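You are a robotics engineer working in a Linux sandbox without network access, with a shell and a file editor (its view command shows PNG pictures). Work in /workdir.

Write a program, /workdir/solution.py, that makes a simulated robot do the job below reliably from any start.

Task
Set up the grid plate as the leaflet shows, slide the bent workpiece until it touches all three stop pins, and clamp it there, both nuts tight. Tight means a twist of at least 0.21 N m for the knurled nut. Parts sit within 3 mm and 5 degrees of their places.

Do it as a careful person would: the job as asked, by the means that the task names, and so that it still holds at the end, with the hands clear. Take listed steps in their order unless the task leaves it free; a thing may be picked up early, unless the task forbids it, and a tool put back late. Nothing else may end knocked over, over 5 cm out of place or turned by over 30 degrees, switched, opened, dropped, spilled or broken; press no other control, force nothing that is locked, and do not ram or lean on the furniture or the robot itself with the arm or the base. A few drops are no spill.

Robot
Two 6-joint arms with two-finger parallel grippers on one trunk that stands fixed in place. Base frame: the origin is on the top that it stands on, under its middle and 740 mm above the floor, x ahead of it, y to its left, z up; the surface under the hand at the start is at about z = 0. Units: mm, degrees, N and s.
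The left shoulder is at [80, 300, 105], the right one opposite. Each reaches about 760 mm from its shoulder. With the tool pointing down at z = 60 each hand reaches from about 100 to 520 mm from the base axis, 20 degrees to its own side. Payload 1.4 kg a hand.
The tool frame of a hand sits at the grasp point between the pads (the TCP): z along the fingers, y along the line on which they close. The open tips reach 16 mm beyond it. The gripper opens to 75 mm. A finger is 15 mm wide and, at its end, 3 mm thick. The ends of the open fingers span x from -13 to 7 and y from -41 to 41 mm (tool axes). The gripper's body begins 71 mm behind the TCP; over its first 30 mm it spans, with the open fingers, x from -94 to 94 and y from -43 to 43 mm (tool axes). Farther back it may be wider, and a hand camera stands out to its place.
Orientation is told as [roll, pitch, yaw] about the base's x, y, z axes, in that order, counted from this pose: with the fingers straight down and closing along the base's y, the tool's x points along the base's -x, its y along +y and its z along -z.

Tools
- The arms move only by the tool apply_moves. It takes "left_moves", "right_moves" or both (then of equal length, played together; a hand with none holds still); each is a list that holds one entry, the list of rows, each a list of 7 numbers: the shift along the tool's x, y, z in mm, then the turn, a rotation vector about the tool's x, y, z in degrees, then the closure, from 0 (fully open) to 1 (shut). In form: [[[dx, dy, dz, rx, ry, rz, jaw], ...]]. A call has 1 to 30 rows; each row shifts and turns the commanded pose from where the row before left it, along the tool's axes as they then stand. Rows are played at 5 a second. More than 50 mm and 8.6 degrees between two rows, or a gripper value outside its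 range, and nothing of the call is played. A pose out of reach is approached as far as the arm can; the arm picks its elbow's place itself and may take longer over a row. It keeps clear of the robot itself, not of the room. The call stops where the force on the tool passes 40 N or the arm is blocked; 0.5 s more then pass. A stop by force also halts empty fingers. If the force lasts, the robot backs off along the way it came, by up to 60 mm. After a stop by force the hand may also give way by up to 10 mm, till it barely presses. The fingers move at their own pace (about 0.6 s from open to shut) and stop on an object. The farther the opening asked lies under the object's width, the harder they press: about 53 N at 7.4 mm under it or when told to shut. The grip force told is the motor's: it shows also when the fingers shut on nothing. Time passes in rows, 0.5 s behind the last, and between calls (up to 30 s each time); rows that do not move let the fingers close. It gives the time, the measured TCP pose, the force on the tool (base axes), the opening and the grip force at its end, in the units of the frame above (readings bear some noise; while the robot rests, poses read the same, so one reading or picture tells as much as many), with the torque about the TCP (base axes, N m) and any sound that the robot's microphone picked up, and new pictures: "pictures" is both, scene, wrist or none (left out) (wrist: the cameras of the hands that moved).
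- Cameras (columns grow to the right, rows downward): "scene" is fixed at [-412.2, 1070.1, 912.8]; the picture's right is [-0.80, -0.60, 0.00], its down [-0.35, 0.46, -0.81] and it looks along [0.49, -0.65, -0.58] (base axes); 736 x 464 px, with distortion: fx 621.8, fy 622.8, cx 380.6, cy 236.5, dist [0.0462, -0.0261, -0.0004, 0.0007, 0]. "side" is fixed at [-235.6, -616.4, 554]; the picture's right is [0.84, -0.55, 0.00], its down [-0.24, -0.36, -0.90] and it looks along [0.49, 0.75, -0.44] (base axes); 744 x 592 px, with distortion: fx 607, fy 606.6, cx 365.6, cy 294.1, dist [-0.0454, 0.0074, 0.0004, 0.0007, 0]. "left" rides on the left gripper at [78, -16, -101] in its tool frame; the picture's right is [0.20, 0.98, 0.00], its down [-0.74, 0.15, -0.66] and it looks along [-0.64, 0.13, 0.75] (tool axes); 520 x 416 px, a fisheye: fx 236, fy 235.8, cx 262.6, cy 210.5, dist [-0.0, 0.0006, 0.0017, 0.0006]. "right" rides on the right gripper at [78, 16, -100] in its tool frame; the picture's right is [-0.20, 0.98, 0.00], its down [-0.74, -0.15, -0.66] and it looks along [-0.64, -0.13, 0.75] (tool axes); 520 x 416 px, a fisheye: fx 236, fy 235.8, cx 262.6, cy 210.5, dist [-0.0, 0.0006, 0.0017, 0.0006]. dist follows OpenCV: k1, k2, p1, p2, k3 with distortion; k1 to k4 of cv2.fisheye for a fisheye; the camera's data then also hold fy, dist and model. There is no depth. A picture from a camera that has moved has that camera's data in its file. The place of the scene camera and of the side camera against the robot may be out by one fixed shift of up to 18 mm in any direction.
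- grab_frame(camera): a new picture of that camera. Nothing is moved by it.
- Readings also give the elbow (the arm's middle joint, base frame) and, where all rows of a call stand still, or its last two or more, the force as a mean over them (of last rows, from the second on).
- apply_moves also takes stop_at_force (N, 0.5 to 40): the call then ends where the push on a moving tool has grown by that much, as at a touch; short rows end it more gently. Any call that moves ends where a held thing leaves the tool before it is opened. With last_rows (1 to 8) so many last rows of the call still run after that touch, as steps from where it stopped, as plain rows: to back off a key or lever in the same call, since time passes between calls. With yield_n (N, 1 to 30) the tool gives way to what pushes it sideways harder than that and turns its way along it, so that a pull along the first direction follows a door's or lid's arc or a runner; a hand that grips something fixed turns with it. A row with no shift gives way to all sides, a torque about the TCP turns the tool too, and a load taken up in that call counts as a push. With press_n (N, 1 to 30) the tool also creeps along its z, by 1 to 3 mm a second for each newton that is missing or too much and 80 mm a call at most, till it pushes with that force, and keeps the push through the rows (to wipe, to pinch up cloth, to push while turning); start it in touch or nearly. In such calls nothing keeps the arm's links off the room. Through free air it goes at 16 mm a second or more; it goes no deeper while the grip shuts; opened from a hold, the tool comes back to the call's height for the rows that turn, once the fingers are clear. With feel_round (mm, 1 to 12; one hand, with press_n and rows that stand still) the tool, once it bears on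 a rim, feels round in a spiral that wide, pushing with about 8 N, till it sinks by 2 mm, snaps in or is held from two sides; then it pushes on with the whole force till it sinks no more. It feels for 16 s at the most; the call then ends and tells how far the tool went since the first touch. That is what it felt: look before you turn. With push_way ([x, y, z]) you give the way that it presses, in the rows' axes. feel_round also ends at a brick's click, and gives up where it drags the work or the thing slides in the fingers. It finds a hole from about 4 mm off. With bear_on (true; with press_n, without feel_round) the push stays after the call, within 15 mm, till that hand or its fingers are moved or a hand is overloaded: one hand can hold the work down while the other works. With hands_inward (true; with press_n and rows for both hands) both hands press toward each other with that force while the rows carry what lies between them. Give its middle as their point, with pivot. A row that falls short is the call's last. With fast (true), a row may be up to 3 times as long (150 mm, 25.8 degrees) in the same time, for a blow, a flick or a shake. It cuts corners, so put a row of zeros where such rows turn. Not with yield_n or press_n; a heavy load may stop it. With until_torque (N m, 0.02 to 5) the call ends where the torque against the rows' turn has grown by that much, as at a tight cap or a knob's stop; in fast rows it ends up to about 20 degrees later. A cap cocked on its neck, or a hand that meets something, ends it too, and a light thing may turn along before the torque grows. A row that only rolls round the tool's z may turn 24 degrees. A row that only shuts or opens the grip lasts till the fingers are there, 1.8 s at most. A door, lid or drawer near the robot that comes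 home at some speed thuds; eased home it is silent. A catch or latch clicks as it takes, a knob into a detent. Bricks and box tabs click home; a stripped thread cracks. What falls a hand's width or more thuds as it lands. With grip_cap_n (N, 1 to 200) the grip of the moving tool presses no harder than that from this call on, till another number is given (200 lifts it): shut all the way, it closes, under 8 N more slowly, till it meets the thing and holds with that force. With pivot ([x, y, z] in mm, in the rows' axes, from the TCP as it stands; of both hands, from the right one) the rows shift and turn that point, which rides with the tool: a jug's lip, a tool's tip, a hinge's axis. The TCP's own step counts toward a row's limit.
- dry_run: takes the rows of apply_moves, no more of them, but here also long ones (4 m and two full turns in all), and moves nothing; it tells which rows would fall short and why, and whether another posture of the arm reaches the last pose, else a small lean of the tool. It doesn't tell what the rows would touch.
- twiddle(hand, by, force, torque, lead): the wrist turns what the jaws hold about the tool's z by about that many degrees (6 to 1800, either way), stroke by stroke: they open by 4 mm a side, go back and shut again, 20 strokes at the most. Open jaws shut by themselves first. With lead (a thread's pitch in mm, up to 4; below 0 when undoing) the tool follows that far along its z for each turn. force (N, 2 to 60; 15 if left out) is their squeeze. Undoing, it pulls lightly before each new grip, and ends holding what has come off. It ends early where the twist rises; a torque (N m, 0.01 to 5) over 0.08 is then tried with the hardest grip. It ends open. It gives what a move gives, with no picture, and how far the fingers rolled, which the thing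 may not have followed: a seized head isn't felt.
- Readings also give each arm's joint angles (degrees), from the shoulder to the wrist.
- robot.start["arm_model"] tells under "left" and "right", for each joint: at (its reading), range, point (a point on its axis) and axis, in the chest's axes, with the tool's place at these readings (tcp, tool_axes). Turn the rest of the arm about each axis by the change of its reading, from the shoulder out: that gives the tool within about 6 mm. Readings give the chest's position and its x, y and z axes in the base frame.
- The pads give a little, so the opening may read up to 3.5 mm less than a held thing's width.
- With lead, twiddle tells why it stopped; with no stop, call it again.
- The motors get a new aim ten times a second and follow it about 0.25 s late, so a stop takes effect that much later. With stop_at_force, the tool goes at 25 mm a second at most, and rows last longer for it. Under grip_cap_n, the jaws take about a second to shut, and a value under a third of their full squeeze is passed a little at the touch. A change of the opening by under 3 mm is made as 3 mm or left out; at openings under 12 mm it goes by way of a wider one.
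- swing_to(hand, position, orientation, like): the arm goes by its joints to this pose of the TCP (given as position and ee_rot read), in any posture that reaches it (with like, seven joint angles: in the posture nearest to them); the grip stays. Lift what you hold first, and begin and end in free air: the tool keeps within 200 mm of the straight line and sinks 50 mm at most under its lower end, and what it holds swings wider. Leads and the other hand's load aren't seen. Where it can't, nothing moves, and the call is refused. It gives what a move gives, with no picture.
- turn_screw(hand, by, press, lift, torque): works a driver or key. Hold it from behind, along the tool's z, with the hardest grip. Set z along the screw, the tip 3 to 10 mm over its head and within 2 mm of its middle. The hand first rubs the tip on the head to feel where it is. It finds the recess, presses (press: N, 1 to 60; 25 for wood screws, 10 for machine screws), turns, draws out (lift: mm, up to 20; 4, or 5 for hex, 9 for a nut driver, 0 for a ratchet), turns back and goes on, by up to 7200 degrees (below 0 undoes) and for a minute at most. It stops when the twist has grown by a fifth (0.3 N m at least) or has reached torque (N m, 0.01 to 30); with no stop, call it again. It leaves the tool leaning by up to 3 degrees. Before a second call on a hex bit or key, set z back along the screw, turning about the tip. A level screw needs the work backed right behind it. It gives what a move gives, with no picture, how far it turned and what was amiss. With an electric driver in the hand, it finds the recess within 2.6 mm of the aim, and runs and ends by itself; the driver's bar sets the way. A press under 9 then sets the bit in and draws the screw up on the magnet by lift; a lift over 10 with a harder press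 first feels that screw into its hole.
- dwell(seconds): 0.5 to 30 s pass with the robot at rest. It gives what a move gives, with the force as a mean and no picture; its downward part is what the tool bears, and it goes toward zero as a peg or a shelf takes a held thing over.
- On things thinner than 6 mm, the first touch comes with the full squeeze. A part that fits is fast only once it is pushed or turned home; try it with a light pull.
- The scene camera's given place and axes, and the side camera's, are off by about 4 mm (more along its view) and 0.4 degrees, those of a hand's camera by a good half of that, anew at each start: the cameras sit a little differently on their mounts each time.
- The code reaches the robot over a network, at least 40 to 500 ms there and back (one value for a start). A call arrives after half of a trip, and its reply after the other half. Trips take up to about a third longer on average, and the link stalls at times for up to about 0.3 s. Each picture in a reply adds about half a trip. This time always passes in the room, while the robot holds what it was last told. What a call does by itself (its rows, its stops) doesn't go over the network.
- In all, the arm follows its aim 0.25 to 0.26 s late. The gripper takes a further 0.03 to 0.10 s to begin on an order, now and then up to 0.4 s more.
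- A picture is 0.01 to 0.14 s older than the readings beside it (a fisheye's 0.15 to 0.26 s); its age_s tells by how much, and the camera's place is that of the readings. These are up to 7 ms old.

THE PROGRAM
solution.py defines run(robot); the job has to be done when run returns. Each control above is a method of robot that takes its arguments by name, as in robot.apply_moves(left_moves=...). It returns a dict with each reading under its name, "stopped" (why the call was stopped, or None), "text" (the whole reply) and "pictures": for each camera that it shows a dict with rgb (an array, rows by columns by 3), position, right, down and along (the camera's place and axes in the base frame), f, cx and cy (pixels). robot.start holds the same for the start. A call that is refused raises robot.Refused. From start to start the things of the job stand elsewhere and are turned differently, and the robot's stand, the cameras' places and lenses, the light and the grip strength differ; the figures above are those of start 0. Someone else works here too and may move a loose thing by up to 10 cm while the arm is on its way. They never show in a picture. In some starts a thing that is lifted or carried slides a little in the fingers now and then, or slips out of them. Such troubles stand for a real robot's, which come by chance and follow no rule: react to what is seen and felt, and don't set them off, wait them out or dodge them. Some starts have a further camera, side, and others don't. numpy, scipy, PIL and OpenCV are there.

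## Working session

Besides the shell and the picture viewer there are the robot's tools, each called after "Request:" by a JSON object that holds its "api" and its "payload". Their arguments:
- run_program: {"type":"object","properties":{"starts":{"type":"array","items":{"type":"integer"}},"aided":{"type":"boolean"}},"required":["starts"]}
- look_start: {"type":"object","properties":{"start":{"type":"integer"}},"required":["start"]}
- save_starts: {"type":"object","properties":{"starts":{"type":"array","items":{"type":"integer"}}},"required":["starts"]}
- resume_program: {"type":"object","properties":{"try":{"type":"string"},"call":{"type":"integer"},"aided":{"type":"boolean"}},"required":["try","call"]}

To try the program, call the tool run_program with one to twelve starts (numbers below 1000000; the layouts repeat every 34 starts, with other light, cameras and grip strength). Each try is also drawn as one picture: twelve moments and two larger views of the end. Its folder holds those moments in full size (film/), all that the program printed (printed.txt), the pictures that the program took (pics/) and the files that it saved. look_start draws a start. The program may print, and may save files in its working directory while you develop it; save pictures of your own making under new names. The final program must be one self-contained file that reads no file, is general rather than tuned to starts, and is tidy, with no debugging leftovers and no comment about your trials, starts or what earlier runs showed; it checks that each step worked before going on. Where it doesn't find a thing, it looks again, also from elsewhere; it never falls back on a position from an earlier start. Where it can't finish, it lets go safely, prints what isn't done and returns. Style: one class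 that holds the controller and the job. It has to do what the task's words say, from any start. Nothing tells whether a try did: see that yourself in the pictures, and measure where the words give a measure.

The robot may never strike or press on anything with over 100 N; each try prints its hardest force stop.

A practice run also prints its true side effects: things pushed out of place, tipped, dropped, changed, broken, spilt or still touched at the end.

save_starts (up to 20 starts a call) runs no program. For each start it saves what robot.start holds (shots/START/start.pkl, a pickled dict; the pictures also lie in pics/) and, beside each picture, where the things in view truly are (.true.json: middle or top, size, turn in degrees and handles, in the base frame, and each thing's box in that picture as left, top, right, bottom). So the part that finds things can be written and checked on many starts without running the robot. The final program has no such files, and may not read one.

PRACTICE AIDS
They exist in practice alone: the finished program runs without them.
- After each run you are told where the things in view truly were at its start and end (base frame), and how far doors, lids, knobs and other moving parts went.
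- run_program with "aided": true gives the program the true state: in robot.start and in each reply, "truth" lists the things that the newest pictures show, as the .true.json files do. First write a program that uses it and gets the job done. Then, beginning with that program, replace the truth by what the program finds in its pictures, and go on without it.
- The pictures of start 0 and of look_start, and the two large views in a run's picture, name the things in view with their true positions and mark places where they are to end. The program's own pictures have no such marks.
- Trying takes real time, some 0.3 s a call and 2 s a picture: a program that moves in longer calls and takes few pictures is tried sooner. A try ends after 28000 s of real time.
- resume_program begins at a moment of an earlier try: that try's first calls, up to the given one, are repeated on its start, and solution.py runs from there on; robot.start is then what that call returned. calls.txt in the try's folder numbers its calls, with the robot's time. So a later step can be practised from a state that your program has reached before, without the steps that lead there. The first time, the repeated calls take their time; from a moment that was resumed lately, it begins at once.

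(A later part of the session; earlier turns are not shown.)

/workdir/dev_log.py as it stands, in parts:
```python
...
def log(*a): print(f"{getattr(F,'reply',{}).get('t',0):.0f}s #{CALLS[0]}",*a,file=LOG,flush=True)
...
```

Request:
{"api": "run_program", "payload": {"starts": [1,2,6,10,12,25]}}

```text
start 1: the program ran to its end; ended at 1525 s after 711 calls; force stops 0; side effects: none; picture: runs/019_start1/film.png
truly, at the start (base frame, mm): rest pad middle [343.0, 701.0, 15.0], turned -95.0 degrees; rest pad middle [333.0, 452.0, 15.0], turned -34.0 degrees; rest pad middle [123.0, 479.0, 15.0], turned 110.0 degrees; stop pin middle [183.0, 704.0, 28.0], turned -130.0 degrees; stop pin middle [438.0, 615.0, 28.0], turned -137.0 degrees; stop pin middle [152.0, 315.0, 28.0], turned -48.0 degrees; bent steel workpiece middle [487.0, 9.0, 17.0], turned 8.0 degrees; spacer sleeve middle [462.0, 317.0, 9.0], turned -136.0 degrees; clamp strap middle [284.0, -36.0, 5.0], turned -7.0 degrees; spacer sleeve middle [63.0, -78.0, 9.0], turned -88.0 degrees; clamp strap middle [320.0, -200.0, 5.0], turned -161.0 degrees; knurled nut middle [36.0, 102.0, 9.0], turned -74.0 degrees; knurled nut middle [141.0, 236.0, 9.0], turned 104.0 degrees; leaflet middle [605.0, 321.0, 133.0], turned -93.0 degrees; parts bin middle [640.0, -220.0, 63.0], turned -87.0 degrees
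truly, at the end (base frame, mm): rest pad middle [270.0, 280.0, 23.0], turned -154.0 degrees; rest pad middle [310.0, 320.0, 23.0], turned 93.0 degrees; rest pad middle [310.0, 240.0, 23.0], turned 19.0 degrees; stop pin middle [350.0, 240.0, 36.0], turned 139.0 degrees; stop pin middle [310.0, 361.0, 36.0], turned -123.0 degrees; stop pin middle [350.0, 320.0, 36.0], turned -77.0 degrees; bent steel workpiece middle [297.0, 283.0, 54.0], turned -90.0 degrees; spacer sleeve middle [267.0, 329.0, 48.0], turned 85.0 degrees; clamp strap middle [284.0, -36.0, 5.0], turned -7.0 degrees; spacer sleeve middle [230.0, 319.0, 31.0], turned 48.0 degrees; clamp strap middle [320.0, -200.0, 5.0], turned -161.0 degrees; knurled nut middle [36.0, 102.0, 9.0], turned -74.0 degrees; knurled nut middle [141.0, 236.0, 9.0], turned 104.0 degrees
Not done: the sleeve could not be put at E1. Not in place: sleeve at E1, strap at C1, strap at E1, nut at C1, nut at E1. The workpiece is not clamped.

start 2: the program ran to its end; ended at 648 s after 313 calls; force stops 0; side effects: none; picture: runs/019_start2/film.png
truly, at the start (base frame, mm): rest pad middle [91.0, 30.0, 15.0], turned 2.0 degrees; rest pad middle [279.0, 14.0, 15.0], turned -154.0 degrees; rest pad middle [267.0, 255.0, 15.0], turned -79.0 degrees; stop pin middle [205.0, -184.0, 28.0], turned -173.0 degrees; stop pin middle [474.0, -18.0, 28.0], turned 93.0 degrees; stop pin middle [157.0, -109.0, 28.0], turned 118.0 degrees; bent steel workpiece middle [736.0, -181.0, 17.0], turned 62.0 degrees; spacer sleeve middle [259.0, -308.0, 9.0], turned -112.0 degrees; clamp strap middle [670.0, -333.0, 5.0], turned -66.0 degrees; spacer sleeve middle [422.0, -559.0, 9.0], turned -65.0 degrees; clamp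 strap middle [553.0, -431.0, 5.0], turned -30.0 degrees; knurled nut middle [302.0, -343.0, 9.0], turned -72.0 degrees; knurled nut middle [672.0, -470.0, 9.0], turned 40.0 degrees; rubber mallet middle [325.0, 424.0, 29.0], turned -37.0 degrees; leaflet middle [597.0, 107.0, 133.0], turned -39.0 degrees
truly, at the end (base frame, mm): rest pad middle [346.0, -177.0, 23.0], turned -43.0 degrees; rest pad middle [403.0, -177.0, 23.0], turned -93.0 degrees; rest pad middle [346.0, -120.0, 23.0], turned -169.0 degrees; stop pin middle [375.0, -92.0, 36.0], turned 128.0 degrees; stop pin middle [318.0, -92.0, 36.0], turned 48.0 degrees; stop pin middle [431.0, -148.0, 36.0], turned 73.0 degrees; bent steel workpiece middle [736.0, -181.0, 17.0], turned 62.0 degrees; spacer sleeve middle [259.0, -308.0, 9.0], turned -112.0 degrees; clamp strap middle [670.0, -333.0, 5.0], turned -66.0 degrees; spacer sleeve middle [422.0, -559.0, 9.0], turned -65.0 degrees; clamp strap middle [553.0, -431.0, 5.0], turned -30.0 degrees; knurled nut middle [302.0, -343.0, 9.0], turned -72.0 degrees; knurled nut middle [672.0, -470.0, 9.0], turned 40.0 degrees; rubber mallet middle [325.0, 424.0, 29.0], turned -37.0 degrees
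Not done: the workpiece could not be put at D3. Not in place: workpiece at D3, sleeve at C1, sleeve at E1, strap at C1, strap at E1, nut at C1, nut at E1. The workpiece is not clamped.

start 6: the program ran to its end; ended at 1547 s after 786 calls; force stops 0; side effects: none; picture: runs/019_start6/film.png
truly, at the start (base frame, mm): rest pad middle [268.0, 399.0, 15.0], turned -157.0 degrees; rest pad middle [222.0, 498.0, 15.0], turned -153.0 degrees; rest pad middle [467.0, 266.0, 15.0], turned 44.0 degrees; stop pin middle [441.0, 550.0, 28.0], turned 18.0 degrees; stop pin middle [402.0, 507.0, 28.0], turned 121.0 degrees; stop pin middle [313.0, 412.0, 28.0], turned -51.0 degrees; bent steel workpiece middle [339.0, -48.0, 17.0], turned 36.0 degrees; spacer sleeve middle [154.0, 115.0, 9.0], turned 16.0 degrees; clamp strap middle [160.0, 200.0, 5.0], turned -135.0 degrees; spacer sleeve middle [449.0, 96.0, 9.0], turned -156.0 degrees; clamp strap middle [67.0, -123.0, 5.0], turned 117.0 degrees; knurled nut middle [159.0, -90.0, 9.0], turned 72.0 degrees; knurled nut middle [338.0, -197.0, 9.0], turned -166.0 degrees; leaflet middle [631.0, 228.0, 133.0], turned -82.0 degrees; parts bin middle [640.0, -270.0, 63.0], turned -87.0 degrees; rubber mallet middle [680.0, 670.0, 29.0], turned -82.0 degrees
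truly, at the end (base frame, mm): rest pad middle [270.0, 230.0, 23.0], turned 84.0 degrees; rest pad middle [310.0, 190.0, 23.0], turned 147.0 degrees; rest pad middle [310.0, 270.0, 23.0], turned 45.0 degrees; stop pin middle [350.0, 270.0, 36.0], turned -11.0 degrees; stop pin middle [350.0, 190.0, 36.0], turned 106.0 degrees; stop pin middle [310.0, 311.0, 36.0], turned -59.0 degrees; bent steel workpiece middle [297.0, 233.0, 54.0], turned -90.0 degrees; spacer sleeve middle [230.0, 271.0, 31.0], turned 72.0 degrees; clamp strap middle [246.0, 270.0, 44.0], turned -90.0 degrees; spacer sleeve middle [230.0, 191.0, 31.0], turned -126.0 degrees; clamp strap middle [247.0, 189.0, 44.0], turned -90.0 degrees; knurled nut middle [230.0, 190.0, 65.0], turned 103.0 degrees; knurled nut middle [230.0, 270.0, 65.0], turned 106.0 degrees
The workpiece is clamped against its three pins and both nuts are tight.

start 10: the program ran to its end; ended at 1142 s after 499 calls; force stops 0; side effects: none; picture: runs/019_start10/film.png
truly, at the start (base frame, mm): rest pad middle [436.0, 401.0, 15.0], turned -125.0 degrees; rest pad middle [142.0, 181.0, 15.0], turned 132.0 degrees; rest pad middle [136.0, 387.0, 15.0], turned -66.0 degrees; stop pin middle [404.0, 305.0, 28.0], turned 6.0 degrees; stop pin middle [201.0, 308.0, 8.0], turned -171.0 degrees; stop pin middle [132.0, 257.0, 28.0], turned -2.0 degrees; bent steel workpiece middle [418.0, -220.0, 17.0], turned -117.0 degrees; spacer sleeve middle [197.0, -311.0, 9.0], turned 125.0 degrees; clamp strap middle [276.0, -95.0, 5.0], turned 32.0 degrees; spacer sleeve middle [457.0, 11.0, 9.0], turned -102.0 degrees; clamp strap middle [201.0, -185.0, 5.0], turned -140.0 degrees; knurled nut middle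 [156.0, 96.0, 9.0], turned -94.0 degrees; knurled nut middle [137.0, -110.0, 9.0], turned 82.0 degrees; parts bin middle [640.0, -370.0, 63.0], turned -87.0 degrees; leaflet middle [641.0, 137.0, 133.0], turned -83.0 degrees; rubber mallet middle [680.0, 570.0, 29.0], turned -82.0 degrees
truly, at the end (base frame, mm): rest pad middle [310.0, 90.0, 23.0], turned 174.0 degrees; rest pad middle [310.0, 170.0, 23.0], turned 87.0 degrees; rest pad middle [270.0, 130.0, 23.0], turned -65.0 degrees; stop pin middle [310.0, 210.0, 36.0], turned -54.0 degrees; stop pin middle [201.0, 308.0, 8.0], turned -171.0 degrees; stop pin middle [350.0, 170.0, 36.0], turned -121.0 degrees; bent steel workpiece middle [418.0, -220.0, 17.0], turned -117.0 degrees; spacer sleeve middle [197.0, -311.0, 9.0], turned 125.0 degrees; clamp strap middle [276.0, -95.0, 5.0], turned 32.0 degrees; spacer sleeve middle [457.0, 11.0, 9.0], turned -102.0 degrees; clamp strap middle [201.0, -185.0, 5.0], turned -140.0 degrees; knurled nut middle [156.0, 96.0, 9.0], turned -94.0 degrees; knurled nut middle [137.0, -110.0, 9.0], turned 82.0 degrees
Not done: the pin could not be put at E4. Not in place: pin at E4, workpiece at D3, sleeve at C1, sleeve at E1, strap at C1, strap at E1, nut at C1, nut at E1. The workpiece is not clamped.

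start 12: the program ran to its end; ended at 585 s after 234 calls; force stops 0; side effects: none; picture: runs/019_start12/film.png
truly, at the start (base frame, mm): rest pad middle [270.0, 220.0, 23.0], turned 45.0 degrees; rest pad middle [166.0, 338.0, 15.0], turned 168.0 degrees; rest pad middle [283.0, 624.0, 15.0], turned -137.0 degrees; stop pin middle [113.0, 456.0, 28.0], turned -12.0 degrees; stop pin middle [440.0, 595.0, 28.0], turned 59.0 degrees; stop pin middle [134.0, 205.0, 8.0], turned 66.0 degrees; bent steel workpiece middle [449.0, -74.0, 17.0], turned -95.0 degrees; spacer sleeve middle [340.0, -151.0, 9.0], turned -159.0 degrees; clamp strap middle [100.0, 39.0, 5.0], turned 9.0 degrees; spacer sleeve middle [472.0, 237.0, 9.0], turned -117.0 degrees; clamp strap middle [182.0, -274.0, 5.0], turned -152.0 degrees; knurled nut middle [196.0, -49.0, 9.0], turned -168.0 degrees; knurled nut middle [102.0, -76.0, 9.0], turned -44.0 degrees; parts bin middle [640.0, -320.0, 63.0], turned -87.0 degrees; leaflet middle [637.0, 141.0, 133.0], turned -90.0 degrees; rubber mallet middle [680.0, 620.0, 29.0], turned -82.0 degrees
truly, at the end (base frame, mm): rest pad middle [310.0, 220.0, 23.0], turned 60.0 degrees; rest pad middle [270.0, 180.0, 23.0], turned 15.0 degrees; rest pad middle [310.0, 140.0, 23.0], turned 146.0 degrees; stop pin middle [113.0, 456.0, 28.0], turned -12.0 degrees; stop pin middle [440.0, 595.0, 28.0], turned 59.0 degrees; stop pin middle [134.0, 205.0, 8.0], turned 66.0 degrees; bent steel workpiece middle [449.0, -74.0, 17.0], turned -95.0 degrees; spacer sleeve middle [340.0, -151.0, 9.0], turned -159.0 degrees; clamp strap middle [100.0, 39.0, 5.0], turned 9.0 degrees; spacer sleeve middle [472.0, 237.0, 9.0],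 turned -117.0 degrees; clamp strap middle [182.0, -274.0, 5.0], turned -152.0 degrees; knurled nut middle [196.0, -49.0, 9.0], turned -168.0 degrees; knurled nut middle [102.0, -76.0, 9.0], turned -44.0 degrees
Not done: the pin could not be put at B3. Not in place: pin at B3, pin at C4, pin at E4, workpiece at D3, sleeve at C1, sleeve at E1, strap at C1, strap at E1, nut at C1, nut at E1. The workpiece is not clamped.

start 25: the program ran to its end; ended at 998 s after 444 calls; force stops 0; side effects: none; picture: runs/019_start25/film.png
truly, at the start (base frame, mm): rest pad middle [137.0, -1.0, 15.0], turned -142.0 degrees; rest pad middle [133.0, 89.0, 15.0], turned 98.0 degrees; rest pad middle [458.0, -63.0, 15.0], turned 85.0 degrees; stop pin middle [306.0, -45.0, 16.0], turned 8.0 degrees; stop pin middle [347.0, 196.0, 28.0], turned -162.0 degrees; stop pin middle [503.0, -151.0, 28.0], turned -141.0 degrees; bent steel workpiece middle [413.0, -487.0, 17.0], turned 54.0 degrees; spacer sleeve middle [172.0, -663.0, 9.0], turned 111.0 degrees; clamp strap middle [372.0, -643.0, 5.0], turned -139.0 degrees; spacer sleeve middle [487.0, -324.0, 9.0], turned -83.0 degrees; clamp strap middle [303.0, -657.0, 5.0], turned 24.0 degrees; knurled nut middle [249.0, -412.0, 9.0], turned 30.0 degrees; knurled nut middle [173.0, -516.0, 9.0], turned 71.0 degrees; leaflet middle [643.0, -277.0, 133.0], turned -92.0 degrees; rubber mallet middle [680.0, 220.0, 29.0], turned -82.0 degrees
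truly, at the end (base frame, mm): rest pad middle [310.0, -180.0, 23.0], turned 137.0 degrees; rest pad middle [310.0, -260.0, 23.0], turned 25.0 degrees; rest pad middle [270.0, -220.0, 23.0], turned 71.0 degrees; stop pin middle [350.0, -260.0, 36.0], turned -169.0 degrees; stop pin middle [310.0, -140.0, 36.0], turned 153.0 degrees; stop pin middle [350.0, -180.0, 36.0], turned -140.0 degrees; bent steel workpiece middle [491.0, -515.0, 17.0], turned -89.0 degrees; spacer sleeve middle [172.0, -663.0, 9.0], turned 111.0 degrees; clamp strap middle [372.0, -643.0, 5.0], turned -139.0 degrees; spacer sleeve middle [487.0, -324.0, 9.0], turned -83.0 degrees; clamp strap middle [303.0, -657.0, 5.0], turned 24.0 degrees; knurled nut middle [249.0, -412.0, 9.0], turned 30.0 degrees; knurled nut middle [173.0, -516.0, 9.0], turned 71.0 degrees
Not done: the workpiece could not be put at D3. Not in place: workpiece at D3, sleeve at C1, sleeve at E1, strap at C1, strap at E1, nut at C1, nut at E1. The workpiece is not clamped.
```

```bash
cd /workdir; for s in 1 2 6 10 12 25; do echo "--- $s"; grep -h "SEAT [a-z]* tilt" runs/019_start$s/log.txt | cut -d' ' -f4- | sed 's/  */ /g; s/\[ /[/g' | cut -c1-170 | head -$([ $s = 6 ] && echo 50 || echo 12); done; grep -h "apply_moves |" runs/019_start*/log.txt | cut -d' ' -f4- | cut -c1-420 | sed 's/[0-9][0-9.]*/N/g' | sort | uniq -c | sort -rn | head
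```

```text
--- 1
pad tilt 37 off 0,0 A: sunk 14.7 lat [0.8 0.2] F [0.1 -0.2 2. ] t 6
pad tilt 37 off 1.5,0 A: sunk 14.2 lat [0.9 0.3] F [-0.3 0.5 1. ] t 7
pad tilt 38 off 0,-1.5 A: sunk 11.7 lat [1.1 0.1] F [1. 0.4 0.2] t 6
pad tilt 37 off -2.5,0 A: sunk 5.7 lat [-3. 2.2] F [1.3 -0.6 6. ] t 4
pad tilt 37 off 0,2.5 A: sunk 7.5 lat [0.2 2.8] F [-0.8 -1.8 7.5] t 4
pad tilt 37 off 3.5,0 A: sunk 14.4 lat [1.7 0.9] F [2.6 -1. 1.1] t 5
pad tilt 37 off 0,0 A: sunk 14.0 lat [1.7 1. ] F [-0.7 0.7 0.9] t 5
pad tilt 8 off 0,0 A: sunk 13.1 lat [2.3 -0.8] F [1.2 -0.9 3.9] t 4
pad tilt 7 off 1.5,0 A: sunk 12.6 lat [2.3 -0.9] F [0.8 0.6 3.8] t 7
pad tilt 6 off 0,-1.5 A: sunk 12.2 lat [2.3 -0.4] F [0.6 -1.3 2.3] t 6
pad tilt 6 off -2.5,0 A: sunk -1.0 lat [-0.4 -0.6] F [5.4 -1.9 14.6] t 4 | B: sunk -1.4 lat [-2.1 0.4] F [0.9 -0.4 10.5] t 17 w 24.3
pad tilt 7 off 0,2.5 A: sunk -0.8 lat [0.2 2.7] F [5.2 -1.5 14.6] t 6 | B: sunk -1.5 lat [-0.3 3.7] F [1.7 -0.2 10.5] t 17 w 24.2
--- 2
pad tilt 23 off 0,0 A: sunk 14.0 lat [0.1 -0.3] F [-1.9 2.9 0.6] t 6
pad tilt 23 off 1.5,0 A: sunk 11.2 lat [0.1 -0.2] F [-0.9 3.2 0.2] t 8
pad tilt 23 off 0,-1.5 A: sunk 13.7 lat [-0.4 0.2] F [-0.8 0.2 2.2] t 6
pad tilt 23 off -2.5,0 A: sunk 13.2 lat [-0.6 0.3] F [6. -7.5 2.8] t 7
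pad tilt 22 off 0,2.5 A: sunk 1.8 lat [1.3 0.2] F [3.2 -5.5 5.6] t 7 | B: sunk 13.5 lat [0.3 0. ] F [-0.1 -0.3 8.7] t 5 w 24.5
pad tilt 23 off 3.5,0 A: sunk -0.2 lat [4.9 -7. ] F [4.8 -6.9 7.8] t 7 | B: sunk 2.6 lat [5.6 -11.9] F [1.5 -1.8 9.5] t 17 w 24.5
pad tilt 23 off 0,0 A: sunk 10.0 lat [-1.2 -0.1] F [0.4 0.2 2.8] t 7
pad tilt 0 off 0,0 A: sunk 13.6 lat [-0.1 0.8] F [3.3 1.3 3.3] t 5
pad tilt 16 off 0,0 A: sunk 14.5 lat [1.1 0.7] F [0.1 -0.4 0.8] t 5
pin tilt 15 off 0,0 A: sunk 14.1 lat [1.1 -0.2] F [-0.1 -1.6 1. ] t 6
pin tilt 15 off 1.5,0 A: sunk 14.0 lat [0.5 0.3] F [0.8 -0.9 2.2] t 6
pin tilt 15 off 0,-1.5 A: sunk 13.8 lat [0.5 0.5] F [-0.5 0.5 1.8] t 5
--- 6
pad tilt 6 off 0,0 A: sunk 13.5 lat [0.5 -0.4] F [0.7 -1.2 2.5] t 5
pad tilt 4 off 1.5,0 A: sunk 11.2 lat [1.3 0.1] F [-0.3 1.1 2.4] t 5
pad tilt 3 off 0,-1.5 A: sunk 12.2 lat [1.2 -0.9] F [3.3 -1.5 4.7] t 8
pad tilt 3 off -2.5,0 A: sunk 0.7 lat [-2.1 -0.7] F [4.4 -0.5 12.4] t 4 | B: sunk 0.3 lat [-1.3 -0.5] F [1.2 0.2 10.5] t 17 w 24.5
pad tilt 3 off 0,2.5 A: sunk 1.1 lat [-0.3 2.7] F [4.2 0.5 13.9] t 8 | B: sunk 13.3 lat [1.8 0.4] F [1.5 0.1 9.4] t 4 w 24.5
pad tilt 3 off 3.5,0 A: sunk 0.4 lat [4.6 1.3] F [2.5 0.7 14.7] t 5 | B: sunk 0.3 lat [4.7 1.9] F [0.9 0.1 10.5] t 17 w 24.5
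pad tilt 3 off 0,0 A: sunk 12.1 lat [1.6 0.6] F [0.4 -0.4 4.8] t 8
pad tilt 0 off 0,0 A: sunk 13.8 lat [-0.2 -0. ] F [1.3 -0.9 3.6] t 6
pad tilt 22 off 0,0 A: sunk 13.7 lat [-0.5 -0.3] F [0.1 0.4 3.2] t 5
pin tilt 0 off 0,0 A: sunk 14.9 lat [1.5 -1.1] F [2.4 -0.4 3. ] t 8
pin tilt 0 off 1.5,0 A: sunk 1.1 lat [-0. 1.7] F [3.4 1.6 11.9] t 5 | B: sunk 14.5 lat [1.1 0.2] F [0.8 1.2 9.3] t 7 w 14.8
pin tilt 0 off 0,-1.5 A: sunk 14.7 lat [0.9 -0.6] F [0.6 -0.4 1.6] t 6
pin tilt 0 off -2.5,0 A: sunk 14.3 lat [0.9 -1.1] F [0.7 -1.6 1.9] t 8
pin tilt 0 off 0,2.5 A: sunk 1.0 lat [-2.4 0.9] F [3. 1.8 12.1] t 5 | B: sunk 1.1 lat [-3.4 3.2] F [0.3 0.6 10.1] t 17 w 14.8
pin tilt 0 off 3.5,0 A: sunk 1.2 lat [-0.2 4.2] F [1.8 2.5 14.3] t 8 | B: sunk 0.9 lat [-1. 4.7] F [0.3 0.9 10.1] t 17 w 14.8
pin tilt 0 off 0,0 A: sunk 14.1 lat [0.8 -0.5] F [0.8 -1.8 1.8] t 6
pin tilt 15 off 0,0 A: sunk 13.5 lat [0.2 -0.5] F [1.8 0.2 5.1] t 7
pin tilt 7 off 0,0 A: sunk 13.6 lat [-0.5 -0.9] F [3.5 -2.9 4.2] t 8
sleeve tilt 1 off 0,0 A: sunk 16.9 lat [-0.1 -0. ] F [0.6 -1.1 2.6] t 5
sleeve tilt 1 off 1.5,0 A: sunk 0.1 lat [3.9 0.2] F [3.9 -0.1 16. ] t 8 | B: sunk 0.2 lat [3.4 2.3] F [1.2 -0.2 10.9] t 17 w 17.2
sleeve tilt 1 off 0,-1.5 A: sunk 15.8 lat [-0.4 -0.2] F [1.5 -0.5 1.8] t 7
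sleeve tilt 1 off -2.5,0 A: sunk 14.3 lat [-1.8 -0.7] F [0.5 -0.5 1.7] t 6
sleeve tilt 1 off 0,2.5 A: sunk -0.8 lat [1.2 2. ] F [3.8 -1.2 17.4] t 5 | B: sunk 39.5 lat [-2. 0.4] F [0.8 1. 9.6] t 12 w 17.2
sleeve tilt 2 off 3.5,0 A: sunk -1.3 lat [5. -0.1] F [4.7 -0.2 18.6] t 7 | B: sunk -1.4 lat [4.5 2.2] F [1.2 0.2 10.9] t 17 w 17.2
sleeve tilt 2 off 0,0 A: sunk -1.2 lat [1.4 1. ] F [3.1 0.3 17.9] t 7 | B: sunk 39.0 lat [-2.1 -0.6] F [1.4 0.1 9.1] t 10 w 17.1
sleeve tilt 7 off 0,0 A: sunk 16.5 lat [-0.4 -0.8] F [1. 0. 2.6] t 5
strap tilt 9 off 0,0 A: sunk 14.8 lat [1.2 0.2] F [0.4 0.5 2.1] t 6
strap tilt 9 off 1.5,0 A: sunk 14.6 lat [1.2 0.8] F [0.5 0.3 1.9] t 7
strap tilt 9 off 0,-1.5 A: sunk 4.3 lat [0.5 -2.1] F [6. -0.6 11.8] t 6
strap tilt 9 off -2.5,0 A: sunk 4.3 lat [-1.5 -1. ] F [5.4 -0.8 12.7] t 6
strap tilt 9 off 0,2.5 A: sunk 4.1 lat [0.2 1.7] F [3.9 -1.1 10.6] t 5
strap tilt 9 off 3.5,0 A: sunk 15.6 lat [2. 0.7] F [0.5 0.4 0.5] t 6
strap tilt 9 off 0,0 A: sunk 4.4 lat [1.3 -1.2] F [5.6 -1.3 14.1] t 5
strap tilt 9 off 0,0 A: sunk 4.3 lat [0.7 -0.2] F [4.5 0.8 11.9] t 5
strap tilt 9 off 0,0 A: sunk 3.8 lat [0.9 -0.9] F [4.7 -0.7 12.8] t 6
strap tilt 9 off 0,0 A: sunk 4.0 lat [0.8 -0.6] F [4.1 -1.2 11. ] t 8
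strap tilt 9 off 0,0 A: sunk 15.9 lat [0.6 -0.4] F [0.6 -0.4 1.1] t 5
strap tilt 1 off 0,0 A: sunk 4.7 lat [0.6 -0.3] F [4.2 -1.2 11.3] t 7
strap tilt 1 off 0,0 A: sunk 5.0 lat [0.1 -0.3] F [1.8 -2.1 11.6] t 5
strap tilt 1 off 0,0 A: sunk 4.9 lat [-0.1 0.2] F [4.3 -2. 11.5] t 8
strap tilt 2 off 0,0 A: sunk 5.3 lat [0.3 -0.1] F [2.1 -1.1 10.9] t 5
strap tilt 2 off 0,0 A: sunk 5.3 lat [0.7 -0.8] F [3.6 -1.3 12.3] t 5
strap tilt 2 off 0,0 A: sunk 5.4 lat [-0. -0.] F [4.3 -0.9 11. ] t 6
strap tilt 2 off 0,0 A: sunk 4.7 lat [-0.9 0.5] F [3.5 -1.6 10.2] t 4
strap tilt 2 off 0,0 A: sunk 5.2 lat [0.6 -0.1] F [4.3 0.1 12.5] t 8
strap tilt 2 off 0,0 A: sunk 4.9 lat [0.7 -0.6] F [4.2 -2.7 12.4] t 8
strap tilt 29 off 0,0 A: sunk 3.6 lat [5.9 -1.1] F [-0.6 7.9 4. ] t 8
strap tilt 29 off 0,0 A: sunk 10.6 lat [1.1 0.6] F [0.5 5.7 0.7] t 7
nut tilt 1 off 0,0 A: sunk 7.9 lat [1.2 -0.3] F [4.9 0.6 7.5] t 5
nut tilt 1 off 1.5,0 A: sunk 8.3 lat [1.5 -0.7] F [3.3 -2.3 7.8] t 7
--- 10
pad tilt 7 off 0,0 A: sunk 14.4 lat [0.3 -0.6] F [3.5 -1.2 4. ] t 5
pad tilt 8 off 1.5,0 A: sunk 14.3 lat [0.3 -1.3] F [-0.2 -1.3 2.9] t 5
pad tilt 8 off 0,-1.5 A: sunk 13.9 lat [0. -0.8] F [0.5 0.7 2.4] t 6
pad tilt 8 off -2.5,0 A: sunk 12.5 lat [-0.3 -0.8] F [0.7 -0.1 1.8] t 5
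pad tilt 8 off 0,2.5 A: sunk 0.8 lat [2.3 1.8] F [5.1 -2.9 11.4] t 7 | B: sunk 1.0 lat [1. 2.6] F [0.8 -0.6 10.7] t 17 w 24.4
pad tilt 8 off 3.5,0 A: sunk 1.1 lat [4.7 -1.1] F [7. -3. 13.] t 4 | B: sunk 13.2 lat [0.3 0.1] F [1.1 -1.1 10.3] t 14 w 24.4
pad tilt 8 off 0,0 A: sunk 12.4 lat [0.2 -0.4] F [0. -0.3 1.8] t 4
pad tilt 5 off 0,0 A: sunk 13.9 lat [0.8 -0.9] F [-0.5 -0.2 3.2] t 6
pad tilt 34 off 0,0 A: sunk 4.9 lat [1.7 -0.7] F [-2.8 -2.8 8.5] t 6
pad tilt 34 off 0,0 A: sunk 4.9 lat [1.8 0.1] F [-1.2 -2.4 7.3] t 7
pad tilt 34 off 0,0 A: sunk 6.2 lat [2.8 1.5] F [0.3 -0.9 6. ] t 7
pad tilt 31 off 0,0 A: sunk 7.2 lat [-0.7 -0.9] F [4.8 -0.3 6.6] t 8
--- 12
pad tilt 1 off 0,0 A: sunk 12.8 lat [0.2 -1.2] F [-0.2 -0.7 4. ] t 5
pad tilt 1 off 1.5,0 A: sunk 12.9 lat [0.1 -0.8] F [0. -1.8 3.6] t 6
pad tilt 1 off 0,-1.5 A: sunk 12.8 lat [-0.3 -0.3] F [1.3 1.6 4.3] t 4
pad tilt 1 off -2.5,0 A: sunk 12.4 lat [-0.2 -0.1] F [1.4 0.6 4. ] t 5
pad tilt 1 off 0,2.5 A: sunk -0.8 lat [0.6 2.1] F [4.3 -2.1 14.7] t 7 | B: sunk -1.1 lat [0.3 3.2] F [0.4 -0.2 10.6] t 17 w 24.5
pad tilt 2 off 3.5,0 A: sunk -0.7 lat [3.9 0.5] F [2.6 -1.5 15. ] t 4 | B: sunk -0.6 lat [3.2 0.6] F [0.3 -0.4 10.7] t 17 w 24.5
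pad tilt 2 off 0,0 A: sunk 12.8 lat [-0.3 -0.7] F [1.9 -2.1 5.5] t 5
pad tilt 4 off 0,0 A: sunk 13.8 lat [1.3 -0.7] F [3.2 -0.9 4.1] t 4
pad tilt 32 off 0,0 A: sunk 5.4 lat [0. 0.5] F [-3.2 -4.6 9.5] t 5
pad tilt 33 off 0,0 A: sunk 6.3 lat [0.2 0.8] F [-0.9 -0.4 6.8] t 5
pad tilt 28 off 0,0 A: sunk 9.4 lat [0.4 0.9] F [-0.5 -1. 2.5] t 6
--- 25
pad tilt 16 off 0,0 A: sunk 12.9 lat [-0.7 -0.2] F [1.2 0.5 3.8] t 6
pad tilt 17 off 1.5,0 A: sunk 12.9 lat [0. -0.5] F [-0.7 -1.8 0.8] t 5
pad tilt 17 off 0,-1.5 A: sunk 2.0 lat [-0.3 -0.8] F [8. 5.1 11.7] t 6 | B: sunk 12.8 lat [-0.3 -0.7] F [4.8 2.2 9.4] t 3 w 24.5
pad tilt 18 off -2.5,0 A: sunk 13.2 lat [-0.5 -0.2] F [1.9 0.1 4.3] t 5
pad tilt 18 off 0,2.5 A: sunk 0.3 lat [0.5 3.8] F [3.4 3.1 10.9] t 6 | B: sunk 12.5 lat [-0.3 0.6] F [2.1 1.6 9.6] t 7 w 24.5
pad tilt 18 off 3.5,0 A: sunk 0.1 lat [4.8 1. ] F [6.5 4.4 11.4] t 7 | B: sunk 12.6 lat [-0.6 1.2] F [1.5 1.5 10.1] t 11 w 24.5
pad tilt 18 off 0,0 A: sunk 13.2 lat [-0.7 0.4] F [-0.2 -0.2 2. ] t 5
pad tilt 7 off 0,0 A: sunk 12.9 lat [0.1 -1.1] F [1.5 0.5 6.9] t 7
pad tilt 5 off 0,0 A: sunk 12.7 lat [1.2 -0.4] F [3.1 -0.6 7.7] t 4
pin tilt 23 off 0,0 A: sunk 12.6 lat [0.8 -0.9] F [2.9 -5.1 -0.6] t 7
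pin tilt 23 off 1.5,0 A: sunk 2.0 lat [2. -1.7] F [3.9 -6.9 7.8] t 5 | B: sunk 15.1 lat [-0.5 -1.2] F [-2.5 3.7 9.4] t 11 w 14.8
pin tilt 23 off 0,-1.5 A: sunk 11.2 lat [0.9 -1.1] F [3.4 -4. 1.2] t 6
     12 | left joints allow a turn about the tool's z of: [N, -N] the left tool went since the first touch: [-N, N, N]
      8 | right joints allow a turn about the tool's z of: [N, -N] the right tool went since the first touch: [N, -N, -N]
      8 | left joints allow a turn about the tool's z of: [N, -N] the left tool went since the first touch: [-N, N, -N]
      5 | right hand out of reach, approached as far as the arm can: row N (row N: the arm would meet the other arm; short by N mm and N degrees) right joints allow a turn about the tool's z of: [N, -N]
      5 | left hand out of reach, approached as far as the arm can: row N (row N: the arm would meet the robot's body; short by N mm and N degrees) left joints allow a turn about the tool's z of: [N, -N]
      4 | left hand out of reach, approached as far as the arm can: row N (row N: joint N at its end (N is at the shoulder); short by N mm and N degrees) left joints allow a turn about the tool's z of: [N, -N]
      3 | right joints allow a turn about the tool's z of: [N, -N] the right tool went since the first touch: [-N, N, -N]
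      3 | right joints allow a turn about the tool's z of: [N, -N] the right tool went since the first touch: [-N, -N, -N] stopped in row N (right hand): it sank and bears again, or is held from two sides; the commanded pose is now the measured one
      3 | left joints allow a turn about the tool's z of: [N, -N] the left tool went since the first touch: [N, -N, -N] stopped in row N (left hand): it sank and bears again, or is held from two sides; the commanded pose is now the measured one
      3 | left joints allow a turn about the tool's z of: [N, -N] the left tool went since the first touch: [-N, -N, -N] stopped in row N (left hand): it sank and bears again, or is held from two sides; the commanded pose is now the measured one
```

```bash
cd /workdir && cat > lg.sh <<'E'
#!/bin/bash
# lg.sh RUN from_pattern lines [exclude]
awk -v p="$2" 'f||$0~p{f=1;print}' runs/$1/log.txt | grep -v "${4:-plate_in\|  glide\|settle\|SEAT grip}" | sed 's/  */ /g; s/\[ /[/g; s/ \]/]/g; s/[0-9.]*cpu//' | cut -c1-${W:-190} | head -$3
E
chmod +x lg.sh; ./lg.sh 019_start25 "installed pin E4" 32; echo; ./lg.sh 019_start10 "installed pin C4" 8; echo;  ./lg.sh 019_start12 "installed pad D2" 5; echo; ./lg.sh 019_start2 "installed pin E4" 8
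```

```text
794s #365 === installed pin E4
798s #367 identify [71] workpiece 0.39 [414.4 -490.7 0.5] t0 y48 | workpiece 0.29 [384. -462.8 1.6] t0 y-133 
802s #369 identify [71, 72] workpiece 0.50 [412.9 -490.9 0.3] t1 y48 | workpiece 0.27 [398.9 -481. 0.6] t1 y-107 
802s #369 plan workpiece right cost 5.6 stop None [412.9 -490.9 -0.7] axis [0. -0. 1.] toolz [-0. 0. -1.] q [-33. 23. 11. -32. -0. -100.] 
808s #371 fit v73 workpiece q=0.82 [-1.7 2.7 1.5 -0.4 -1.1 5.9 0.3] at [411.2 -488.2 1.8]
813s #374 grasp True w 1.8 [-2.3 44. 28.9]
814s #375 plan workpiece held right cost 0.3 stop D3 [287.2 -225.8 37.] axis [0. 0. 1.] toolz [0. -0. -1.] q [23. 9. 20. -28. 0. 67.] 
824s #377 GO FAILED right [23.3 7.1 11.9 -17.6 0.4 66.8] [23.6 5.6 11.2 -21.4 1.1 67.6]
824s #377 PUT FAILED D3 grip [-2.3 44. 28.9]
824s #378 fit v74 workpiece q=0.32 [3.8 -0.8 -3.5 -0.8 -6.6 -2.6 -0.2] at [307. -216.4 91.2]
824s #378 fit v74 workpiece q=0.38 [12.6 1.1 -3.4 -1. -16.4 4.3 -0.1] at [305.6 -215.6 93.1]
824s #378 fit v74 workpiece q=0.33 [-0.6 0.5 0.2 -1.7 3.6 -2.9 -0.] at [306.2 -224.3 88.3]
824s #378 fit v74 workpiece q=0.39 [2.7 0.8 -0.2 -6. 9.4 0.3 -0.] at [303.5 -227.8 92.4]
824s #378 fit v74 workpiece q=0.40 [4.7 0.9 1.1 -0.1 -3. 2.3 -0.1] at [306.3 -208.1 88.2]
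824s #378 fit v74 workpiece q=0.59 [-0.3 1.6 4.3 3.8 -11.4 0. -0.5] at [307.2 -200.7 84.3]
824s #378 plan workpiece held right cost 8.6 stop None [400. -500. 0.] axis [0. 0. 1.] toolz [0.3 0.4 -0.9] q [-48. 27. 13. -34. 25. -71.] 
836s #380 GO FAILED right [-48.1 25.3 11.3 -30.7 25.3 -71.3] [-50.1 23.3 10. -27.3 20.4 -70.8]
836s #380 PUT FAILED None grip [-15.5 43.8 32.]
836s #381 fit v75 workpiece q=0.78 [0.9 -0.3 2.6 2.6 -1.3 1.8 -0.2] at [375.8 -514.3 19.4]
836s #381 plan workpiece held right cost 9.5 stop None [400. -500. 0.] axis [0. 0. 1.] toolz [-0.1 -0.5 -0.9] q [-11. 38. -3. -32. -29. 102.] 
847s #384 fit v76 workpiece q=0.49 [-2.2 0.1 -1.2 -1.7 2.3 -0.5 0.2] at [398.6 -498.7 18.7]
847s #384 fit v76 workpiece q=0.65 [-2.9 0.9 7.3 3.5 2.5 0.9 -1.2] at [400.1 -503. 6.8]
847s #384 PUT FAILED None grip [-18.5 39.8 46.7]
847s #385 fit v77 workpiece q=0.80 [-0.4 0.1 3.5 -0.4 -0.6 0.1 -0.5] at [399.4 -503.6 3.7]
847s #385 plan workpiece held right cost 9.9 stop None [340. -500. 0.] axis [0. 0. 1.] toolz [0.5 0.1 -0.9] q [-52. -3. 47. -57. 23. -100.] 
847s #386 apply_moves | right joints allow a turn about the tool's z of: [70.0, -10.0] heard: thud stopped in row 10 (right hand): the held thing left the tool; the commanded pose is now the
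852s #386 GO FAILED right [-52.1 -4.9 44.4 -52.5 23. -99.7] [-11.3 20.9 -27.7 -28.9 -28.2 101.6]
852s #386 PUT FAILED None grip [-19.5 40.2 49.7]
852s #387 fit v78 workpiece q=0.24 [-2.5 0.4 1.1 -1.1 0.8 -0.5 -0.1] at [486.6 -519.7 226.6]
852s #387 fit v78 workpiece q=0.22 [1.2 -0.3 1.5 4.9 3.5 2.1 -0.1] at [493.5 -526.2 228.6]
852s #387 fit v78 workpiece q=0.28 [0.8 -0. 0.3 1. 2.2 -2.2 0.2] at [484.8 -537.6 234.5]
852s #387 fit v78 workpiece q=0.15 [-9. 0.1 0.8 0.5 8.1 -0.3 0.] at [486.2 -533. 231.3]

826s #396 === installed pin C4
831s #398 recognise [73] pin 0.43 [196.4 316.3 7.8] t90 y105 
836s #400 identify [74] pin 0.54 [199.9 316.3 6.9] t90 y24 | pin 0.42 [204.5 321.7 15.4] t131 y-43 
840s #402 identify [74, 75] pin 0.41 [199.9 316.3 6.9] t90 y31 | pin 0.29 [203.9 304.3 7.8] t90 y-66 
840s #402 recognise [74, 75] pin 0.37 [198.4 316. 7.8] t90 y105 
840s #402 INSPECT FAILED pin 0.43 [196.4 316.3 7.8] t90 y105
849s #404 recognise [73, 76] pin 0.48 [197.4 315.3 7.8] t90 y105 
857s #407 identify [77] pin 0.55 [200.1 316.2 7.] t90 y60 | pin 0.34 [212.6 306.8 19.9] t137 y65 

444s #202 === installed pad D2
447s #204 identify [54] pin 0.63 [141.5 205.4 7.4] t90 y78 | pin 0.48 [130.5 211.2 7.2] t90 y-27 
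447s #204 plan pin None 
456s #206 identify [55] pin 0.58 [140.9 204.7 7.5] t90 y-28 | pin 0.45 [129.7 210.4 7.] t90 y-24 
465s #209 identify [55, 56] pin 0.70 [140.9 204.8 7.5] t90 y-30 | pin 0.51 [129.7 210.4 6.9] t90 y-25 

563s #278 === installed pin E4
563s #278 GO FAILED right [130.9 -10.9 42. -56.1 22.6 -27.8] [21.8 30.8 -14.3 -23.4 0.1 -7.1]
563s #278 GO FAILED right [127.1 -8.4 41.9 -53.5 24.4 -41.5] [21.8 30.8 -14.3 -23.4 0.1 -7.1]
563s #278 GO FAILED right [136. -22.7 51.4 -64.8 15. -29.6] [21.8 30.8 -14.3 -23.4 0.1 -7.1]
563s #278 GO FAILED right [118. -11.4 54.3 -68.8 39.5 -37.5] [21.8 30.8 -14.3 -23.4 0.1 -7.1]
579s #280 identify [58] 
579s #280 recognise [58] 
579s #280 INSPECT FAILED workpiece 0.38 [-199.4 -175.5 22.6] t18 y-60
```

```bash
cd /workdir && ./lg.sh 019_start1 "installed workpiece" 60 "plate_in\|  glide\|settle\|fit v\|joints allow"
```

```text
938s #475 === installed workpiece D3
938s #475 plan workpiece left cost 5.7 stop None [287.6 273.6 36.9] axis [0. -0. 1.] toolz [-0. 0. -1.] q [4. 5. 24. -27. 0. 87.] 
951s #480 grasp True w 1.8 [-0.8 44. 31.9]
969s #489 offset 91 [0.3 2.8 2.9 2.4 -0.4 0.2]
969s #489 gaps [-1.2, 0.32, -0.25]
972s #491 identify [92] sleeve 0.38 [350.7 490.3 8.5] t0 y-0 | sleeve 0.37 [349.9 489.5 9.4] t90 y25 
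978s #493 identify [92, 93] nut 0.46 [351.5 488. 14.8] t90 y-82 | nut 0.42 [352.1 491.9 14.6] t90 y62 
982s #495 identify [94] sleeve 0.45 [288.6 486.8 9.5] t90 y158 | nut 0.39 [281.3 481.2 14.4] t120 y88 
988s #497 identify [94, 95] sleeve 0.39 [286. 488.5 9.4] t90 y94 | nut 0.37 [272.4 480.8 13.8] t117 y88 
988s #497 recognise [94, 95] nut 0.34 [282.2 484.4 14.7] t90 y-90 | sleeve 0.28 [372.9 490. 8.5] t0 y0 
995s #499 identify [96] sleeve 0.52 [373.5 490.2 9.5] t90 y86 | sleeve 0.38 [370.5 489.5 9.5] t90 y13 
1000s #501 identify [96, 97] sleeve 0.50 [371.2 490.6 8.4] t0 y-0 | sleeve 0.48 [373.5 490.2 9.5] t90 y86 
1000s #501 plan sleeve None 
1009s #503 identify [98] sleeve 0.70 [459.7 317.6 8.5] t0 y0 | sleeve 0.55 [459.4 318.1 9.4] t90 y159 
1009s #503 plan sleeve left cost 8.3 stop None [459.8 317.6 -0.] axis [-0. -0. 1.] toolz [0. 0. -1.] q [9. 37. -9. -28. 0. 67.] 
1022s #510 grasp True w 17.0 [0.6 0. 19.6]
1024s #511 plan sleeve held left cost 2.6 stop C1 [227.8 319.2 22.] axis [0. 0. 1.] toolz [0. 0. -1.] q [6. -7. 42. -34. 0. -5.] 
1034s #518 SEAT sleeve tilt 0 off 0,0 A: sunk 14.2 lat [0.7 -0.] F [-0.3 -0.5 1.7] t 6
1037s #521 SEAT grip change [0.3 0.6 0.1] [0.1 0.3 -0.]
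1041s #524 SEAT sleeve tilt 0 off 1.5,0 A: sunk 16.4 lat [0.4 0.6] F [1. -0.6 2.7] t 4
1045s #527 SEAT grip change [0.1 -0.5 -0.1] [0.2 -0.4 -0.4]
1050s #531 SEAT sleeve tilt 0 off 0,-1.5 A: sunk 15.5 lat [0.3 -0.8] F [0.5 0.6 1.3] t 5
1053s #534 SEAT grip change [-0.2 -1.7 0.1] [-0.2 0.1 0.2]
1057s #537 SEAT sleeve tilt 2 off -2.5,0 A: sunk 14.9 lat [-0.8 0.1] F [0.5 -0.9 1.4] t 4
1061s #540 SEAT grip change [0.5 0.4 0.2] [0.2 0.1 -0.3]
1065s #543 SEAT sleeve tilt 1 off 0,2.5 A: sunk 13.4 lat [-0.4 0.6] F [0.8 -0.4 1.7] t 4
1068s #546 SEAT grip change [0.1 0.7 0.] [-0.4 -0.1 0.8]
1090s #551 SEAT sleeve tilt 1 off 3.5,0 A: sunk 0.7 lat [4.2 1.2] F [3.6 1.6 15.9] t 5 | B: sunk 0.4 lat [3. 1.9] F [1.1 -0.6 10.9] t 17 w 17.0
1092s #554 SEAT grip change [0.1 17.4 -0.1] [3. -0.3 -1.6]
1112s #561 SEAT sleeve tilt 17 off 0,0 A: sunk -2.3 lat [1.3 0.4] F [-0.4 -0.3 3.8] t 6 | B: sunk -2.2 lat [1.1 0.4] F [-0.1 -0.1 3.1] t 12 w 17.0
1114s #564 SEAT grip change [-0. -0.1 0.] [-0.1 -0.1 0.]
1129s #567 SEAT sleeve tilt 17 off 0,0 A: sunk -2.1 lat [0. 0.2] F [0.2 0.6 2.3] t 3 | B: sunk -2.0 lat [-0.2 0.3] F [0.1 -0.1 2.3] t 13 w 17.0
1132s #570 SEAT grip change [0.3 1.1 -0.1] [0.3 -0.1 -0.3]
1150s #577 SEAT sleeve tilt 18 off 0,0 A: sunk -4.4 lat [0.4 0.2] F [0.8 -1.3 1.7] t 6 | B: sunk -3.8 lat [-0.2 0.2] F [0. -0.7 1.3] t 12 w 17.0
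1152s #580 SEAT grip change [0. 0.2 -0.] [0.1 0. -0.2]
1152s #580 PUT FAILED C1 grip [4.7 -0.7 17.1]
1152s #580 plan sleeve held None 
1152s #580 plan sleeve held None 
1152s #580 plan sleeve held None 
1152s #580 plan sleeve held None 
1152s #580 plan sleeve held None 
1152s #580 plan sleeve held None 
1152s #580 plan sleeve held None 
1152s #580 plan sleeve held None 
1152s #580 plan sleeve held None 
1152s #580 plan sleeve held None 
1152s #580 plan sleeve held None 
1152s #580 plan sleeve held None 
1152s #580 plan sleeve held None 
1152s #580 plan sleeve held None 
1152s #580 plan sleeve held None 
1152s #580 plan sleeve held None 
1152s #580 plan sleeve held None 
1152s #580 plan sleeve held None 
1152s #580 plan sleeve held None 
1152s #580 plan sleeve held None 
1152s #580 plan sleeve held None 
1152s #580 plan sleeve held None 
1152s #580 plan sleeve held None 
1152s #580 plan sleeve held None 
```

```bash
cd /workdir && cat show.py && python show.py 019_start25 71 73 74 75 76 77
```

```text
"""show.py run 61 62f ... : crops round the fitted part (or 'f' full picture) of logged views"""
exec(open('/workdir/dev_off.py').read())
KIND={k.name:k for k in (PAD,PIN,SLEEVE,NUT,STRAP,WORKPIECE)}
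run=glob.glob(f'/workdir/runs/{sys.argv[1]}*')[0]; L=pickle.load(open(run+'/views.pkl','rb')); ims=[]
for a in sys.argv[2:]:
    n=int(a.rstrip('fc')); d=L[n]; rgb=bright(cv2.imdecode(d['rgb'],1)); v=Record(rgb=rgb,lens=d['lens'],free=np.ones(rgb.shape[:2],bool))
    c,h=np.array([262,170.]),75
    if d['fits']:
        name,a0,a1,q,v.camera=d['fits'][-1]; P=project(v,place(a1,KIND[name].corners)); c=(P.min(0)+P.max(0))/2; h=np.ptp(P,axis=0).max()*.6+22
    if a[-1]=='f': c,h=np.array([262,208.]),240
    if a[-1]=='c': c,h=np.array([262,170.]),90
    S=400; k=S/2/h; im=cv2.warpAffine(rgb,np.array([[k,0,S/2-k*c[0]],[0,k,S/2-k*c[1]]]),(S,S),flags=cv2.INTER_CUBIC)
    for name,a0,a1,q,v.camera in d['fits'][-1:]:
        for _,_,pix,_ in outline(v,KIND[name],a1):
            for p in (pix-c)*k+S/2: cv2.circle(im,(int(p[0]*8),int(p[1]*8)),7,(255,0,255),-1,cv2.LINE_AA,3)
    cv2.putText(im,f"v{n} {d['hand']} {d['t']:.0f}s "+(f'q{q:.2f}' if d['fits'] else ''),(3,12),0,.45,(255,255,0)); ims.append(im)
save('/workdir/tmp/a.png',tile(ims,min(4,len(ims))))
```

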